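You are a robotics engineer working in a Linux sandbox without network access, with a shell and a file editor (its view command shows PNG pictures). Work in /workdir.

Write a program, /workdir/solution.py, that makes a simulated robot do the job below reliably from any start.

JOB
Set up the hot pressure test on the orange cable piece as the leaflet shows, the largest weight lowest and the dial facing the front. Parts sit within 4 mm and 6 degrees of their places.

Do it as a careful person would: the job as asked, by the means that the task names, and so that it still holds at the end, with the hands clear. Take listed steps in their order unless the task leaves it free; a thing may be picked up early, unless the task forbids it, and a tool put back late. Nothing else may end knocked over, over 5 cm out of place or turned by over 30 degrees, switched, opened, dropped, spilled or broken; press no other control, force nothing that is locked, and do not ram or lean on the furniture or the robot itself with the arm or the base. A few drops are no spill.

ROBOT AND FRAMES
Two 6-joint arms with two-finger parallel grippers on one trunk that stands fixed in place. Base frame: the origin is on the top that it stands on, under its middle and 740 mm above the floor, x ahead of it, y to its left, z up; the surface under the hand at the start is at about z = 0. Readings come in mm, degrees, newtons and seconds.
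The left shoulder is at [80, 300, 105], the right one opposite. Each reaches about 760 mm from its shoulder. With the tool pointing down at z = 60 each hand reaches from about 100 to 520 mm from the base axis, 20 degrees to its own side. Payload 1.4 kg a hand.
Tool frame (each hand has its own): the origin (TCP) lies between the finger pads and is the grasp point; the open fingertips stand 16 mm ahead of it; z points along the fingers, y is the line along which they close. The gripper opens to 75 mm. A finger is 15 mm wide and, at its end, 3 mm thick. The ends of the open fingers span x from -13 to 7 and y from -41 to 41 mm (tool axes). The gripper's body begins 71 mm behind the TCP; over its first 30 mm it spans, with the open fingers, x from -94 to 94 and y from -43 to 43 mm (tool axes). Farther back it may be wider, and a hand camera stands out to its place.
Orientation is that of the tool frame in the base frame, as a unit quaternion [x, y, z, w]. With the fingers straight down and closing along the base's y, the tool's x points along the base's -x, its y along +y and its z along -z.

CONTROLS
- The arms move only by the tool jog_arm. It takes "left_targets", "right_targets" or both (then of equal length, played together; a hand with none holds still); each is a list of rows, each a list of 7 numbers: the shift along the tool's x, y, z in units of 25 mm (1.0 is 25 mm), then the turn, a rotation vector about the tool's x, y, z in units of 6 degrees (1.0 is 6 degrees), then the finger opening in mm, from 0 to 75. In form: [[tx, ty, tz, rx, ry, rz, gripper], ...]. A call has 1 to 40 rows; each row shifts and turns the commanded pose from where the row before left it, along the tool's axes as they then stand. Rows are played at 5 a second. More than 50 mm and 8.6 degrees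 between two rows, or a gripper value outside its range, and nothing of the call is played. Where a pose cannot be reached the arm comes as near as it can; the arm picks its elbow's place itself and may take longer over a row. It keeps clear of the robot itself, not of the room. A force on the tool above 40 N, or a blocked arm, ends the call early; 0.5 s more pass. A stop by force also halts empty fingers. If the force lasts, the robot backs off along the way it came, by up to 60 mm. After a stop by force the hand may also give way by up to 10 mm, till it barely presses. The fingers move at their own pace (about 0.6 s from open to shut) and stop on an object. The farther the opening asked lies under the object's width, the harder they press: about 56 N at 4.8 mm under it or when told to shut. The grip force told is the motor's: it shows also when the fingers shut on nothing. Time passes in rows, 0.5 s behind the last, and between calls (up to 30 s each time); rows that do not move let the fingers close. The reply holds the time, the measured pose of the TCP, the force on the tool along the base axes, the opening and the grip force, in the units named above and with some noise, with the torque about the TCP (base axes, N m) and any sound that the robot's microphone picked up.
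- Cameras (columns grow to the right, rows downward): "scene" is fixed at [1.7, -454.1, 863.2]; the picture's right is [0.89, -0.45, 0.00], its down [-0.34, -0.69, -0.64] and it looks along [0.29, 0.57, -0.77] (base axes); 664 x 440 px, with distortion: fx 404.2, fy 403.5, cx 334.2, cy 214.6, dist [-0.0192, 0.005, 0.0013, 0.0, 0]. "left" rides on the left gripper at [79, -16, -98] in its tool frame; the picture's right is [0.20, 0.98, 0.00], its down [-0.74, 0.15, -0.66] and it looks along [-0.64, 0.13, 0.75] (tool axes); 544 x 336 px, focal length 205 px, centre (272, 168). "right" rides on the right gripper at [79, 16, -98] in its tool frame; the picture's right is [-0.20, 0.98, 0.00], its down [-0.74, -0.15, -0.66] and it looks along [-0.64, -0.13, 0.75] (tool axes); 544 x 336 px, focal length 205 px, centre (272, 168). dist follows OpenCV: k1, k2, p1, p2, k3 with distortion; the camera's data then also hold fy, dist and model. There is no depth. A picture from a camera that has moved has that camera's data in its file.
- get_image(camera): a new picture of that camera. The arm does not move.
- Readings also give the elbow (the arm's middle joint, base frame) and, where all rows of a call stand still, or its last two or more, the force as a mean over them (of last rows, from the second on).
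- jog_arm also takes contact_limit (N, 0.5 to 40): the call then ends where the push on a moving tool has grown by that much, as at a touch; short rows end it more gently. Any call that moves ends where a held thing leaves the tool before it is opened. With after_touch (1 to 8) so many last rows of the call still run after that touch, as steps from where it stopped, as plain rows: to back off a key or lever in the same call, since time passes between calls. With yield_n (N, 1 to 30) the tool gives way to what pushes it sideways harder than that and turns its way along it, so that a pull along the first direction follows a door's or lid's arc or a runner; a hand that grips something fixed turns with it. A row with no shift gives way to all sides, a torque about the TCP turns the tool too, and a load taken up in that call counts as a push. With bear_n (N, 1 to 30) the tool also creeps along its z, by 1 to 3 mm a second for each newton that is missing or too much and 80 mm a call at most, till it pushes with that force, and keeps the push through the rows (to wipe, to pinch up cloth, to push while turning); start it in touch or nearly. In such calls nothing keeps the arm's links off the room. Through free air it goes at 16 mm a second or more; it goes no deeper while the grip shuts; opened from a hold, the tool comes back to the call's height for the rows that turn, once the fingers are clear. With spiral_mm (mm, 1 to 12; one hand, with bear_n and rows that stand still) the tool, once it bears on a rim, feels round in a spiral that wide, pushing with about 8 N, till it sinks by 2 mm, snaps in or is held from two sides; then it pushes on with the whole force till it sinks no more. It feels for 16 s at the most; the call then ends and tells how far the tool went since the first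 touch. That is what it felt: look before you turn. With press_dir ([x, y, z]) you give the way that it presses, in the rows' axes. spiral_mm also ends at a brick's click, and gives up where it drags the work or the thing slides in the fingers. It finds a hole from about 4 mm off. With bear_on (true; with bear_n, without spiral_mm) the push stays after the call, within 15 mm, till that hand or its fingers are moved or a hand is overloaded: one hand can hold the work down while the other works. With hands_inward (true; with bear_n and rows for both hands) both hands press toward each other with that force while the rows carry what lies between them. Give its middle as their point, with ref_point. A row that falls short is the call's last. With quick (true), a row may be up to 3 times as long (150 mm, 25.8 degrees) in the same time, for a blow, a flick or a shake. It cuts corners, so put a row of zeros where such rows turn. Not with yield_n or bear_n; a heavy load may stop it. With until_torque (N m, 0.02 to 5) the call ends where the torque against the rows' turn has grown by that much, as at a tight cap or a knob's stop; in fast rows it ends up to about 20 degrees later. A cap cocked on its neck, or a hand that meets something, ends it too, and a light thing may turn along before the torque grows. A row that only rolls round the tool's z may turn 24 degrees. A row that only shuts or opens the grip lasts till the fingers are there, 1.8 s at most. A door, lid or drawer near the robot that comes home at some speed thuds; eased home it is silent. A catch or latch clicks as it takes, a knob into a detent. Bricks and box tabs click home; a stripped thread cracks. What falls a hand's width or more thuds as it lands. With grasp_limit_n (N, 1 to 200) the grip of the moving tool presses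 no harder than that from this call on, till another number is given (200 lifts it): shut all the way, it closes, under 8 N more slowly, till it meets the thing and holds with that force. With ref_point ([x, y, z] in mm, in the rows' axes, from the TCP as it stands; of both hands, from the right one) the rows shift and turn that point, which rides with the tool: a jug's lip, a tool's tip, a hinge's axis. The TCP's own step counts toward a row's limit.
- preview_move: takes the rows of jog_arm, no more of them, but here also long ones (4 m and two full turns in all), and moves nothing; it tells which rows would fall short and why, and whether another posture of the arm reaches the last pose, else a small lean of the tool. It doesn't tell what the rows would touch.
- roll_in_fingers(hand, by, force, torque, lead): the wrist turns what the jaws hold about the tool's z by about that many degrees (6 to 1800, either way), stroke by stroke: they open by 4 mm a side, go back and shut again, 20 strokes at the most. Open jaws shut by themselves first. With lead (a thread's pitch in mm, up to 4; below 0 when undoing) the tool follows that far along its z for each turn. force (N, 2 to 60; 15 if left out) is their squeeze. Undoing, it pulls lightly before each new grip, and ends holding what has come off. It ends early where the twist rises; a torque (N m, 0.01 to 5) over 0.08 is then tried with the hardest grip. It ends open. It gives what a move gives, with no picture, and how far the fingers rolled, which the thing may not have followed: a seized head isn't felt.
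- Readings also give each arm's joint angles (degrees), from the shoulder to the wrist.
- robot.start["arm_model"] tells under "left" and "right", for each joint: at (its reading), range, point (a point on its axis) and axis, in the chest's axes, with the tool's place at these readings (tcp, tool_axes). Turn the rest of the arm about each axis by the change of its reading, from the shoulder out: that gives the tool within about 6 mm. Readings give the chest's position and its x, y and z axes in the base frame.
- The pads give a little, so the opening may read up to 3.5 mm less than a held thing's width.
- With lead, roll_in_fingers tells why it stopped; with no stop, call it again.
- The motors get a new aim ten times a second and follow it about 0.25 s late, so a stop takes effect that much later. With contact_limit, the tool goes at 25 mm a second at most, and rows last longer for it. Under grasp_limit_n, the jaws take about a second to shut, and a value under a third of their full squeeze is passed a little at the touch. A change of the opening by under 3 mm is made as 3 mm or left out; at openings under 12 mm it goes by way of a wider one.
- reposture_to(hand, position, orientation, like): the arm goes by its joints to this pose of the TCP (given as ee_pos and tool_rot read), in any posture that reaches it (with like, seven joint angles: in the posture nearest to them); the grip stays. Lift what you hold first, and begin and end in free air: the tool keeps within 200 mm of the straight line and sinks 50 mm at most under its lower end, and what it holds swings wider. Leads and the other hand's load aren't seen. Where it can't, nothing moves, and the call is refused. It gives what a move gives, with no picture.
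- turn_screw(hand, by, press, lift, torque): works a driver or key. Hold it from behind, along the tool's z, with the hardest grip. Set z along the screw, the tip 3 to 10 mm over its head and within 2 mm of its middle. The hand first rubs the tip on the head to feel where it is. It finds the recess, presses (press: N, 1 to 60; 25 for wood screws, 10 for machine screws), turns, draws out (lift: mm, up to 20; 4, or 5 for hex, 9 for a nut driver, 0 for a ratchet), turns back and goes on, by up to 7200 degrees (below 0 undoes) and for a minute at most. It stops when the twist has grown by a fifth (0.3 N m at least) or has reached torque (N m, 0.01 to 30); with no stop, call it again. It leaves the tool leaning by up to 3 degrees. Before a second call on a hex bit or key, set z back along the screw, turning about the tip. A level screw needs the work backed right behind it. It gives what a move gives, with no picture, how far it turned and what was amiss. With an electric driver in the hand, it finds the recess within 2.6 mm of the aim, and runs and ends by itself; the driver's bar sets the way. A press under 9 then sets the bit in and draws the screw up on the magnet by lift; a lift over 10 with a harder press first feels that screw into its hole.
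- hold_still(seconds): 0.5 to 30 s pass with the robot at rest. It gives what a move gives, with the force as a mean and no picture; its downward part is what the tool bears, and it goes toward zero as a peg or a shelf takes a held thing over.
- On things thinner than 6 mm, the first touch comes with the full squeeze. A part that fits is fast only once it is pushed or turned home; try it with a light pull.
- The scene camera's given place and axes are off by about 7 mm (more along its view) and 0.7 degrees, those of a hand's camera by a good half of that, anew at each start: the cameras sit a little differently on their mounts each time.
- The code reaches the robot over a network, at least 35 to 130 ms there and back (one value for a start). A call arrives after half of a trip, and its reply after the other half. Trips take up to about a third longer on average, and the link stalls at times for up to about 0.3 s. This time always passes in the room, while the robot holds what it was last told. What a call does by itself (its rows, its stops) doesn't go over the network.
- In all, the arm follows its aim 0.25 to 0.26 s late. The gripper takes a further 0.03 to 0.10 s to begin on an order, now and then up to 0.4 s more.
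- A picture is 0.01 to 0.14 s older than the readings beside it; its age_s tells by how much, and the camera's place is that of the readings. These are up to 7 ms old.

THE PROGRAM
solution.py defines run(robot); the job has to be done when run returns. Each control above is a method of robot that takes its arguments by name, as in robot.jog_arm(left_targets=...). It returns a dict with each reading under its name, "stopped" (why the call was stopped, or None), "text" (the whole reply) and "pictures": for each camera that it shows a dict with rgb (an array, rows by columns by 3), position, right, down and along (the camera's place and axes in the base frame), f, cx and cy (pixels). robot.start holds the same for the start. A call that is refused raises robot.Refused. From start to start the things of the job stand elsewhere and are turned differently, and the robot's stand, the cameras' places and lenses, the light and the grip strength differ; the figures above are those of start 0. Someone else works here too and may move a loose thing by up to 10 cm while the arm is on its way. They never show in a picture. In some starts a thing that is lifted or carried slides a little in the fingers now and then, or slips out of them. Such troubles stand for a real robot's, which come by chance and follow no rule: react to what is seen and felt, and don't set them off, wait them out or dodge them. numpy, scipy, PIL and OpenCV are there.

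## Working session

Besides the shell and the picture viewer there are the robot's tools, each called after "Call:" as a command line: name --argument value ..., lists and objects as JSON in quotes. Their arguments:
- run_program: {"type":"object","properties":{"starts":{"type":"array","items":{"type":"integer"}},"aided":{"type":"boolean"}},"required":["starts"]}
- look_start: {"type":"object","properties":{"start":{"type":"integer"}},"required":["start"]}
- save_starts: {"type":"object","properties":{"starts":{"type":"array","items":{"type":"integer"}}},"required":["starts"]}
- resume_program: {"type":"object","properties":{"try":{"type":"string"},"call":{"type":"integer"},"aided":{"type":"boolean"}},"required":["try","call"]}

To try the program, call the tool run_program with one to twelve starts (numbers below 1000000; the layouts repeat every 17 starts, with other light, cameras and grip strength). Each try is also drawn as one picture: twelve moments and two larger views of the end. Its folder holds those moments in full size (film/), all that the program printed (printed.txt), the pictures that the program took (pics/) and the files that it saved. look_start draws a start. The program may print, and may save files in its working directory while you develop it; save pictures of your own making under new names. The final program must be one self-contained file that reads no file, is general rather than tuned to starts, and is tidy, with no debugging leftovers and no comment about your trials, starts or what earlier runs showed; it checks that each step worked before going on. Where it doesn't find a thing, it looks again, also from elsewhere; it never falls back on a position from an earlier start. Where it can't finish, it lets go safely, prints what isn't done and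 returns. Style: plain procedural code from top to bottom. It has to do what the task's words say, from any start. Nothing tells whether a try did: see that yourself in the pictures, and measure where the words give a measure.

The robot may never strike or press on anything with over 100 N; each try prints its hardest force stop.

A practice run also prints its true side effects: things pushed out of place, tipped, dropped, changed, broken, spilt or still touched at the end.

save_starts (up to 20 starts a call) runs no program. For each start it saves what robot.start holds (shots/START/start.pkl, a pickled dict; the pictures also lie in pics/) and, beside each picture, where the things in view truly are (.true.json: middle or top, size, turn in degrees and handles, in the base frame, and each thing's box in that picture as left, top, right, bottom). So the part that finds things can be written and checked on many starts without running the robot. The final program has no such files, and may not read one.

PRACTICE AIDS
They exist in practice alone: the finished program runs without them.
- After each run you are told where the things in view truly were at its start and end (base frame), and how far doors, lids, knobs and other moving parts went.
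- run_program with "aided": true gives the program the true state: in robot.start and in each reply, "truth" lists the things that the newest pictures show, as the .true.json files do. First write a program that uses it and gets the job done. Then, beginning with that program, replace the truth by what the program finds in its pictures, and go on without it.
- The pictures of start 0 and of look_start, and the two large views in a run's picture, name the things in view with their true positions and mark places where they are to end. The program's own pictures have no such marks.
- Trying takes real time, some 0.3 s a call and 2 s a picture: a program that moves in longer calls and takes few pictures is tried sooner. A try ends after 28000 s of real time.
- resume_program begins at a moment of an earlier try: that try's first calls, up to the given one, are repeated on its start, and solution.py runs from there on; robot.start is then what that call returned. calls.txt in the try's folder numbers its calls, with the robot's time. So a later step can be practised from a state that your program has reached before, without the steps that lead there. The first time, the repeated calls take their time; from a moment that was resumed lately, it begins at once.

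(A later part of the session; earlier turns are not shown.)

View /workdir/v/a.png

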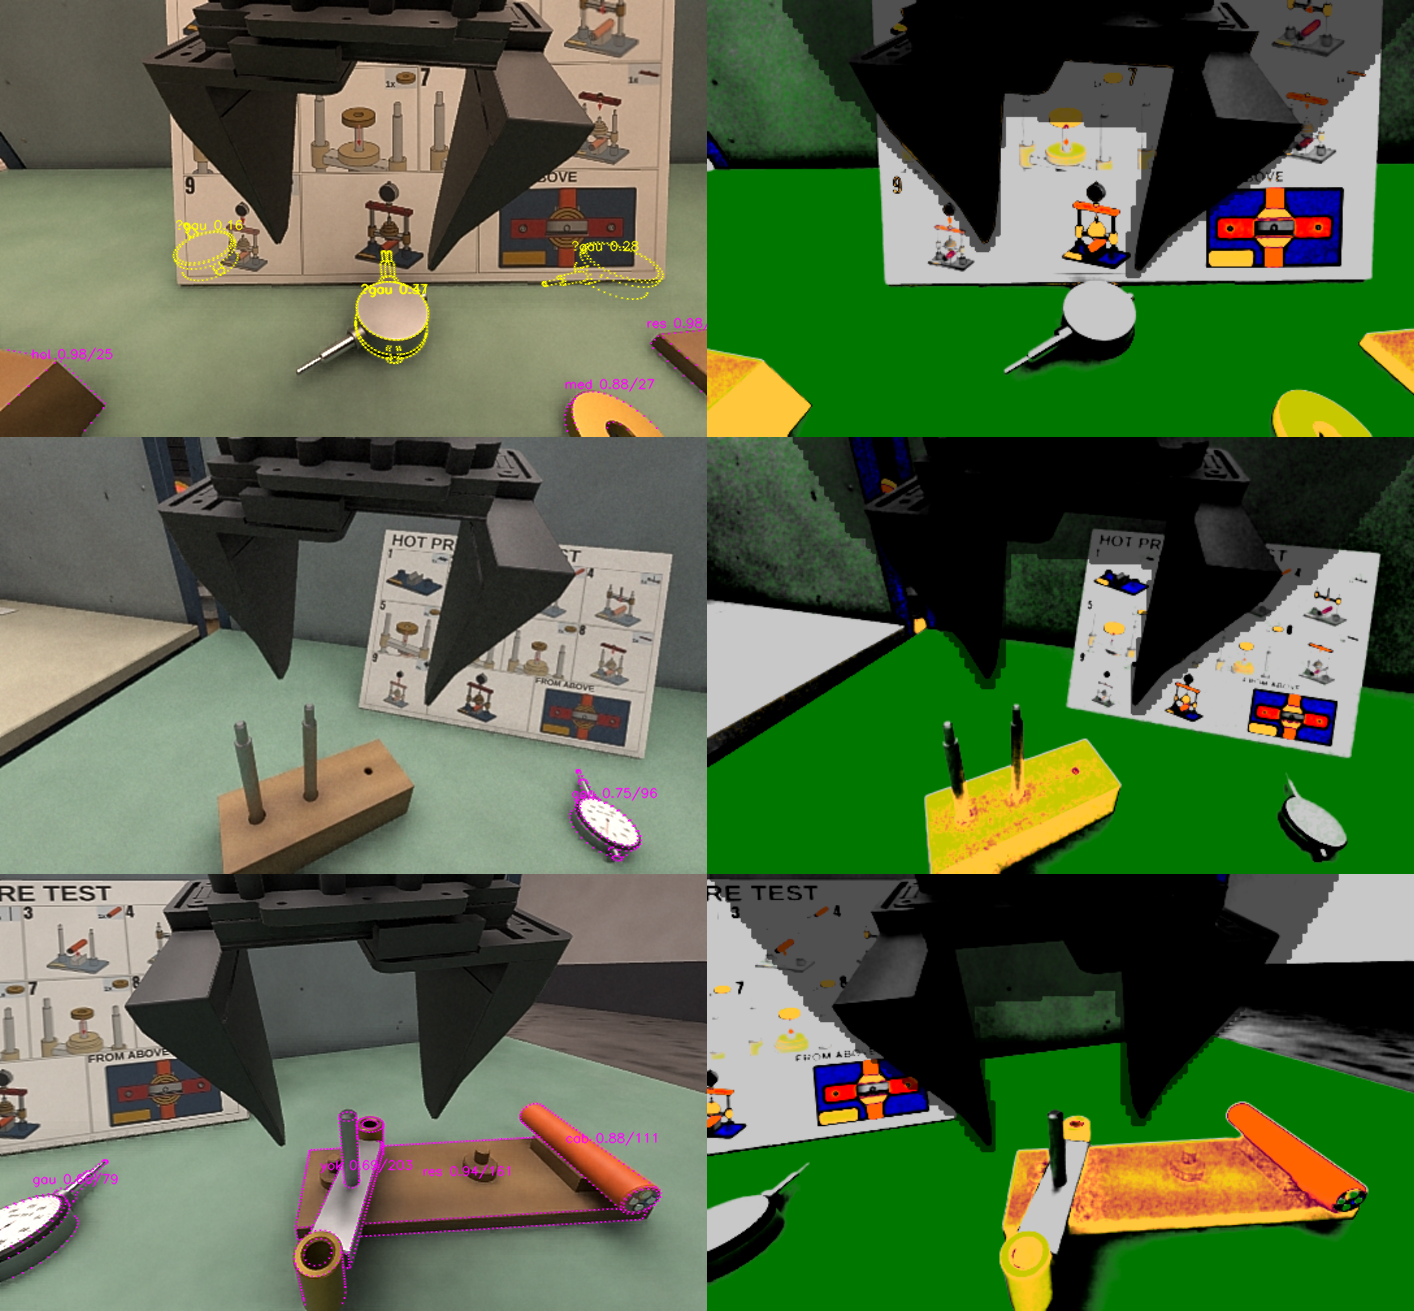

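```bash
cd /workdir && ls && wc -l src/*.py && cat src/a_geom.py
```

```text
bundle.py
c0.pkl
c1.pkl
dev.py
e1.py
ed.py
eng.py
fing.pkl
fing.py
lib0.py
lib1.py
models.py
mont.py
off.py
pics
runs
shots
solution.py
src
start0
t1.py
t10.py
t11.py
t2.py
t3.py
t4.py
t5.py
t6.py
t7.py
t8.py
t9.py
t9.sh
v
v1.py
  365 src/a_geom.py
  479 src/b_see.py
  844 total
"""Set up the hot pressure test rig: rods, cable, yoke, three weights, bridge and dial gauge.

The wrist cameras fit the outlines of the parts. One Kalman filter holds the places of all things
together with the errors of both arms and cameras. Units are mm and degrees; poses are 4 x 4 matrices,
and most functions also take stacks of them.
"""
import cv2
import numpy as np
from scipy.ndimage import distance_transform_edt, map_coordinates
from scipy.spatial import ConvexHull
from scipy.spatial.transform import Rotation


# ---------------------------------------------------------------- poses

def unit(v):
    return v / (np.linalg.norm(v, axis=-1, keepdims=True) + 1e-12)


def frame(position, rotation=np.eye(3)):
    position = np.asarray(position, float)
    pose = np.zeros(np.broadcast_shapes(position.shape[:-1], rotation.shape[:-2]) + (4, 4))
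    pose[..., :3, :3], pose[..., :3, 3], pose[..., 3, 3] = rotation, position, 1
    return pose


def shift(x=0, y=0, z=0):
    return frame(np.stack(np.broadcast_arrays(x, y, z), -1))


def turn(axis, degrees):
    angle = np.radians(degrees)
    i, j = {'x': (1, 2), 'y': (2, 0), 'z': (0, 1)}[axis]
    pose = np.tile(np.eye(4), np.shape(angle) + (1, 1))
    pose[..., i, i] = pose[..., j, j] = np.cos(angle)
    pose[..., j, i], pose[..., i, j] = np.sin(angle), -np.sin(angle)
    return pose


def inverse(pose):
    back = np.swapaxes(pose[..., :3, :3], -1, -2)
    return frame(-(back @ pose[..., :3, 3:])[..., 0], back)


def carry(pose, points):
    return np.asarray(points) @ np.swapaxes(pose[..., :3, :3], -1, -2) + pose[..., None, :3, 3]


def moved(pose, step):
    """The pose shifted by step[:3] and turned by step[3:] about its own origin, in its parent's axes."""
    step = np.asarray(step, float)
    spin = Rotation.from_rotvec(np.radians(step[..., 3:]).reshape(-1, 3)).as_matrix()
    return frame(pose[..., :3, 3] + step[..., :3], spin.reshape(step.shape[:-1] + (3, 3)) @ pose[..., :3, :3])


def step_between(start, end):
    spin = end[..., :3, :3] @ np.swapaxes(start[..., :3, :3], -1, -2)
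    angles = np.degrees(Rotation.from_matrix(spin.reshape(-1, 3, 3)).as_rotvec())
    return np.concatenate([end[..., :3, 3] - start[..., :3, 3], angles.reshape(spin.shape[:-1])], -1)


def nudge(step):
    return moved(np.eye(4), step)


def straight(start, end, pace=12, spin=4):
    """Poses on the straight way from start (left out) to end."""
    step = step_between(start, end)
    count = int(max(np.linalg.norm(step[:3]) / pace, np.linalg.norm(step[3:]) / spin)) + 1
    return moved(start, np.outer(np.arange(1, count + 1) / count, step))


# ---------------------------------------------------------------- shapes

TABLE, BLUE, RED, ORANGE, BRASS, WOOD, STEEL, PALE, DARK, MIRROR, ROBOT = range(11)
BOX_EDGES = [(0, 1), (2, 3), (4, 5), (6, 7), (0, 2), (1, 3), (4, 6), (5, 7), (0, 4), (1, 5), (2, 6), (3, 7)]


def hull(corners, colour, edges=()):
    corners = np.array(corners, float)
    return dict(planes=np.unique(ConvexHull(corners).equations.round(6), axis=0), corners=corners, colour=colour,
                lines=[corners[list(edge)] for edge in edges])


def box(xs, ys, zs, colour):
    return hull([[x, y, z] for x in xs for y in ys for z in zs], colour, BOX_EDGES)


def cylinder(start, end, radius, colour, bore=0, rims=(0, 1)):
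    start, end = np.array(start, float), np.array(end, float)
    w = unit(end - start)
    u = unit(np.cross(w, [0.36, 0.48, 0.8]))
    axes = np.array([u, np.cross(w, u), w])
    angles = np.arange(12) * np.pi / 6
    ring = radius * np.c_[np.cos(angles), np.sin(angles)] @ axes[:2]
    return dict(start=start, length=np.linalg.norm(end - start), axes=axes, radius=radius, bore=bore, rims=rims,
                colour=colour, corners=np.vstack([start + ring, end + ring]))


def post(x, low, high, radius, colour, bore=0, rims=(0, 1)):
    return cylinder([x, 0, low], [x, 0, high], radius, colour, bore, rims)


def vee_half(side):
    section = ((0, 12), (16, 12), (16, 43), (13, 43), (0, 30))
    edges = [(2, 3), (4, 5), (6, 7), (2, 4), (3, 5), (6, 8), (7, 9)]
    return hull([[side * x, y, z] for x, z in section for y in (-28, 28)], STEEL, edges)


ROD = [post(0, 0, 137, 6, STEEL), post(0, 137, 153, 4, STEEL, rims=(1,))]
SHAPES = {
    'base': [box((-85, 85), (-50, 50), (2.5, 12), BLUE), vee_half(-1), vee_half(1),
             post(-55, 12, 42, 13, BLUE, 6.5), post(55, 12, 42, 13, BLUE, 6.5)],
    'holder': [box((-90, 90), (-35, 35), (0, 48), WOOD)],
    'rest': [box((-115, 115), (-40, 40), (0, 12), WOOD)],
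    'bridge': [box((-70, 70), (-12, 12), (0, 12), RED), post(0, 12, 22, 8.5, BRASS, 5),
               post(-55, 11.9, 12.1, 5.2, MIRROR, rims=(1,)), post(55, 11.9, 12.1, 5.2, MIRROR, rims=(1,))],
    'cable': [cylinder([-50, 0, 0], [50, 0, 0], 11, ORANGE), cylinder([-50.1, 0, 0], [50.1, 0, 0], 9.5, STEEL)],
    'yoke': [post(-55, 0, 34, 11, BRASS, 6.5), post(55, 0, 34, 11, BRASS, 6.5),
             box((-47, 47), (-12, 12), (12, 24), STEEL), post(0, 24, 75, 5, STEEL),
             box((-16, 16), (-0.5, 0.5), (1, 12), STEEL)],
    'large weight': [post(0, 0, 12, 26, BRASS, 5.8)],
    'medium weight': [post(0, 0, 9.5, 21, BRASS, 5.8)],
    'small weight': [post(0, 0, 8, 16, BRASS, 5.8)],
    'gauge': [cylinder([0, -10, 21], [0, -5, 21], 26.5, DARK), cylinder([0, -10.1, 21], [0, -9, 21], 24, PALE),
              cylinder([0, -5, 21], [0, 9.9, 21], 25.4, MIRROR, rims=()),
              cylinder([0, 9.8, 21], [0, 10, 21], 25.5, PALE, rims=(1,)),
              post(0, -14, -4, 7, STEEL), post(0, -37, -14, 4, STEEL), post(0, -54, -37, 1.75, STEEL),
              post(0, 46, 54, 3.5, STEEL)],
    'outer rod': ROD,
    'inner rod': ROD,
}
NAMES = list(SHAPES)
RODS = ('outer rod', 'inner rod')
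WEIGHTS = ('large weight', 'medium weight', 'small weight')

# One finger in sections along the tool's z: z, far x, near x and thickness.
FINGER = np.array([[16.5, -7, 6.5, 2.5], [-10.7, -20, 6.5, 7.2], [-47, -56, 6.5, 22.5], [-66, -94, 6.5, 26]])
HAND_BODY = [box((-90, 10), (-62, 62), (-96, -62), ROBOT), post(-44, -190, -96, 32, ROBOT)]
FRAMEWORK = [post(-20, 0, 900, 30, ROBOT), box((-75, 35), (-55, 55), (0, 6), ROBOT)] + [
    cylinder([60, y, 0], [60, y, top], radius, ROBOT) for y in (-300, 300) for radius, top in ((56, 45), (42, 150))]


def hand_shape(gap):
    return HAND_BODY + [
        hull([[x, side * (gap / 2 + y), z] for z, far, near, thick in FINGER[k:k + 2]
              for x in (far, near) for y in (0, thick)], ROBOT) for side in (-1, 1) for k in range(3)]


def distance(solid, points):
    """Roughly how far the points lie outside the solid; below 0 inside."""
    if 'planes' in solid:
        return (points @ solid['planes'][:, :3].T + solid['planes'][:, 3]).max(-1)
    local = (points - solid['start']) @ solid['axes'].T
    return np.maximum(np.hypot(local[..., 0], local[..., 1]) - solid['radius'],
                      np.abs(local[..., 2] - solid['length'] / 2) - solid['length'] / 2)


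def entry(solid, eye, rays, grow):
    """The t at which eye + t * ray enters the solid, or infinity."""
    with np.errstate(all='ignore'):
        if 'planes' in solid:
            planes = solid['planes']
            slope = rays @ planes[:, :3].T
            t = (grow - planes[:, :3] @ eye - planes[:, 3]) / slope
            near, far = np.where(slope < 0, t, -np.inf).max(1), np.where(slope >= 0, t, np.inf).min(1)
        else:
            e, d = solid['axes'] @ (eye - solid['start']), rays @ solid['axes'].T
            a, b = d[:, 0] ** 2 + d[:, 1] ** 2, d[:, :2] @ e[:2]
            root = np.sqrt(b * b - a * (e[:2] @ e[:2] - (solid['radius'] + grow) ** 2))
            foot, top = (-grow - e[2]) / d[:, 2], (solid['length'] + grow - e[2]) / d[:, 2]
            near = np.maximum((-b - root) / a, np.minimum(foot, top))
            far = np.minimum((root - b) / a, np.maximum(foot, top))
        return np.where((near < far) & (near > 0), near, np.inf)


def outline(shape, eye, spacing):
    """Points on the edges, rims and flanks of a shape as seen from eye, their directions and their solids."""
    points, directions, ends = [], [], []
    for solid in shape:
        lines = list(solid.get('lines', ()))
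        if solid.get('rims'):
            u, v, w = solid['axes']
            for radius in filter(None, (solid['radius'], solid['bore'])):
                angles = np.linspace(0, 2 * np.pi, max(int(6.3 * radius / spacing), 10), endpoint=False)[:, None]
                for rim in solid['rims']:
                    points.append(solid['start'] + rim * solid['length'] * w
                                  + radius * (np.cos(angles) * u + np.sin(angles) * v))
                    directions.append(np.cos(angles) * v - np.sin(angles) * u)
            x, y, _ = solid['axes'] @ (eye - solid['start'])
            for side in (-1, 1):
                angle = np.arctan2(y, x) + side * np.arccos(min(solid['radius'] / (np.hypot(x, y) + 1e-9), 1))
                foot = solid['start'] + solid['radius'] * (np.cos(angle) * u + np.sin(angle) * v)
                lines.append((foot, foot + solid['length'] * w))
        for a, b in lines:
            count = int(np.linalg.norm(b - a) / spacing + 0.5)
            points.append(a + np.outer((np.arange(count) + 0.5) / max(count, 1), b - a))
            directions.append(np.tile(unit(b - a), (count, 1)))
        ends.append(sum(map(len, points)))
    return np.vstack(points), np.vstack(directions), np.searchsorted(ends, np.arange(ends[-1]), 'right')


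def corners(shape):
    return np.vstack([solid['corners'] for solid in shape])


# ---------------------------------------------------------------- the arms

SIDE = {'left': 1, 'right': -1}
LOWEST = np.array([-148, -88, 2, -88, -88, -118.])
HIGHEST = np.array([148, 118, 175, 88, 88, 118.])
FLANGE = turn('y', 90) @ shift(44, 0, 166.3)
DOWN = turn('y', 180)


def arm_foot(hand):
    return shift(60, 300 * SIDE[hand])


def links(q):
    """Frames of shoulder, elbow, wrist, hand and tool over the arm's foot, for joint angles q."""
    shoulder = turn('z', q[..., 0]) @ shift(20, 0, 105) @ turn('y', q[..., 1])
    elbow = shoulder @ shift(z=264) @ turn('y', q[..., 2] - 90)
    wrist = elbow @ shift(245, 0, 60) @ turn('y', q[..., 3])
    hand = wrist @ shift(74) @ turn('z', q[..., 4])
    return shoulder, elbow, wrist, hand, hand @ turn('x', q[..., 5]) @ FLANGE


def joint_angles(tool):
    """Joint angles for a tool pose over the arm's foot; NaN where it is out of reach."""
    hand = tool @ inverse(FLANGE)
    x, y, z = np.moveaxis(hand[..., :3, 3], -1, 0)
    swing = np.degrees(np.arctan2(y, x))
    local = turn('z', -swing) @ hand
    yaw = np.degrees(np.arcsin(np.clip(local[..., 1, 0], -1, 1)))
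    pitch = np.arctan2(-local[..., 2, 0], local[..., 0, 0])
    roll = np.degrees(np.arctan2(-local[..., 1, 2], local[..., 1, 1]))
    out, up = np.hypot(x, y) - 20 - 74 * np.cos(pitch), z - 105 + 74 * np.sin(pitch)
    upper, lower = 264, np.hypot(245, 60)
    with np.errstate(invalid='ignore'):
        bend = np.arccos((out ** 2 + up ** 2 - upper ** 2 - lower ** 2) / (2 * upper * lower))
    lift = np.degrees(np.arctan2(out, up) - np.arctan2(lower * np.sin(bend), upper + lower * np.cos(bend)))
    elbow = np.degrees(bend + np.arctan2(60, 245))
    return np.stack([swing, lift, elbow, np.degrees(pitch) + 90 - lift - elbow, yaw, roll], -1)


def joint_room(q):
    return np.nan_to_num(np.minimum(q - LOWEST, HIGHEST - q).min(-1), nan=-99)


def gravity_torques(q):
    frames = links(q)
    at = [f[..., :3, 3] for f in frames]
    masses = [(1.3, (at[0] + at[1]) / 2), (1.0, (at[1] + at[2]) / 2), (0.45, (at[2] + at[3]) / 2),
              (1.1, 0.72 * at[3] + 0.28 * at[4])]
    torques = np.zeros(np.shape(q))
    for k, axis in enumerate((1, 1, 1, 2)):
        moment = sum(mass * (centre - at[k]) for mass, centre in masses[k:]) * 9.81e-3
        torques[..., k + 1] = moment[..., 0] * frames[k][..., 1, axis] - moment[..., 1] * frames[k][..., 0, axis]
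    return torques


# ---------------------------------------------------------------- the filter

# Each arm's errors: foot, joint zeros, sag per N m, what wanders with the posture, and the camera's seat.
FOOT, ZERO, SAG, WANDER, SEAT = (slice(k, k + 6) for k in range(0, 30, 6))
ARM_SPREAD = np.array([7, 7, 4, .7, .7, .7] + [1.5] * 6 + [0, .15, .25, .5, .5, 0]
                      + [.7, .7, .7, .17, .17, .17] + [3, 3, 5, .3, .3, .3])
SLOT = {'left': slice(0, 30), 'right': slice(30, 60)}
SLOT.update({name: slice(60 + 6 * k, 66 + 6 * k) for k, name in enumerate(NAMES)})
MEAN = np.zeros(60 + 6 * len(NAMES))
COVARIANCE = np.diag(np.r_[ARM_SPREAD, ARM_SPREAD, np.zeros(6 * len(NAMES))] ** 2)
ARMS = {}
THINGS = {}


def true_tool(hand, q, state=MEAN):
    errors = state[..., SLOT[hand]]
    bent = q + errors[..., ZERO] + errors[..., SAG] * gravity_torques(q)
    return arm_foot(hand) @ nudge(errors[..., FOOT]) @ links(bent)[-1] @ nudge(errors[..., WANDER])


def angles_for(hand, tool):
    """The joint readings at which the tool truly has this pose."""
    errors = MEAN[SLOT[hand]]
    q = joint_angles(inverse(arm_foot(hand) @ nudge(errors[FOOT])) @ tool @ inverse(nudge(errors[WANDER])))
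    q = q - errors[ZERO]
    return q - errors[SAG] * gravity_torques(q - errors[SAG] * gravity_torques(q))


def pose_of(name, state=MEAN):
    """Where a hand or a thing is. Each thing is kept relative to what bears it."""
    if name is None:
        return np.eye(4)
    if name in ARMS:
        return true_tool(name, ARMS[name]['q'], state)
    thing = THINGS[name]
    return pose_of(thing['on'], state) @ moved(thing['pose'], state[..., SLOT[name]])


def camera_seat(hand, state=MEAN):
    return ARMS[hand]['seat'] @ nudge(state[..., SLOT[hand]][..., SEAT])


def camera_of(hand, state=MEAN):
    return pose_of(hand, state) @ camera_seat(hand, state)


def put(name, on, pose, spread):
    """Start anew with a thing at this pose on its bearer, with this uncertainty."""
    THINGS.setdefault(name, {}).update(on=on, pose=pose, lost=False)
    MEAN[SLOT[name]] = COVARIANCE[SLOT[name]] = COVARIANCE[:, SLOT[name]] = 0
    loosen(name, spread)


def loosen(name, spread):
    COVARIANCE[SLOT[name], SLOT[name]] += np.diag(np.square(spread, dtype=float))


def linearised(pose_function):
    """A pose as the filter expects it, and how it changes with each entry of the state."""
    poses = pose_function(MEAN + np.vstack([np.zeros(len(MEAN)), 0.01 * np.eye(len(MEAN))]))
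    return poses[0], step_between(poses[0], poses[1:]).T / 0.01


def absorb(slopes, information, pull, floor):
    """Kalman update by a measured pose, trusted no further than the spread floor."""
    cap = np.linalg.inv(np.eye(6) + information @ floor)
    information, pull = cap @ information, cap @ pull
    cross = COVARIANCE @ slopes.T
    gain = cross @ np.linalg.inv(np.eye(6) + information @ slopes @ cross)
    MEAN[:] += gain @ pull
    COVARIANCE[:] -= gain @ information @ cross.T
    COVARIANCE[:] = (COVARIANCE + COVARIANCE.T) / 2


def take_readings(reply):
    """Note both arms' readings. What was learnt in one posture fades with the way gone since."""
    for hand, arm in ARMS.items():
        tool = frame(reply[hand + '_ee_pos'], Rotation.from_quat(reply[hand + '_tool_rot']).as_matrix())
        q = joint_angles(inverse(arm_foot(hand)) @ tool)
        keep = np.exp(-np.linalg.norm(q - arm.get('q', q)) / 90)
        index = np.arange(len(MEAN))[SLOT[hand]][WANDER]
        MEAN[index] *= keep
        COVARIANCE[index] *= keep
        COVARIANCE[:, index] *= keep
        COVARIANCE[index, index] += (1 - keep ** 2) * ARM_SPREAD[WANDER] ** 2
        arm.update(q=q, reading=tool, gap=reply[hand + '_finger_gap'], force=np.array(reply[hand + '_wrist_force']))


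def set_up(start):
    ARMS.update(left={}, right={})
    take_readings(start)
    for hand, arm in ARMS.items():
        picture = start['pictures'][hand]
        axes = Rotation.from_matrix(np.array([picture['right'], picture['down'], picture['along']]).T).as_matrix()
        arm.update(seat=inverse(arm['reading']) @ frame(picture['position'], axes), command=arm['reading'],
                   opening=75, lens=(picture['f'], picture['cx'] - 0.5, picture['cy'] - 0.5))


def arm_shape(hand):
    """The links of an arm as it stands, in the base frame."""
    at = [(arm_foot(hand) @ f)[:3, 3] for f in links(ARMS[hand]['q'])[:4]] + [camera_of(hand)[:3, 3]]
    return [cylinder(a - 25 * unit(b - a), b + 25 * unit(b - a), radius, ROBOT)
            for a, b, radius in zip(at, at[1:], (50, 50, 42, 25))]
```

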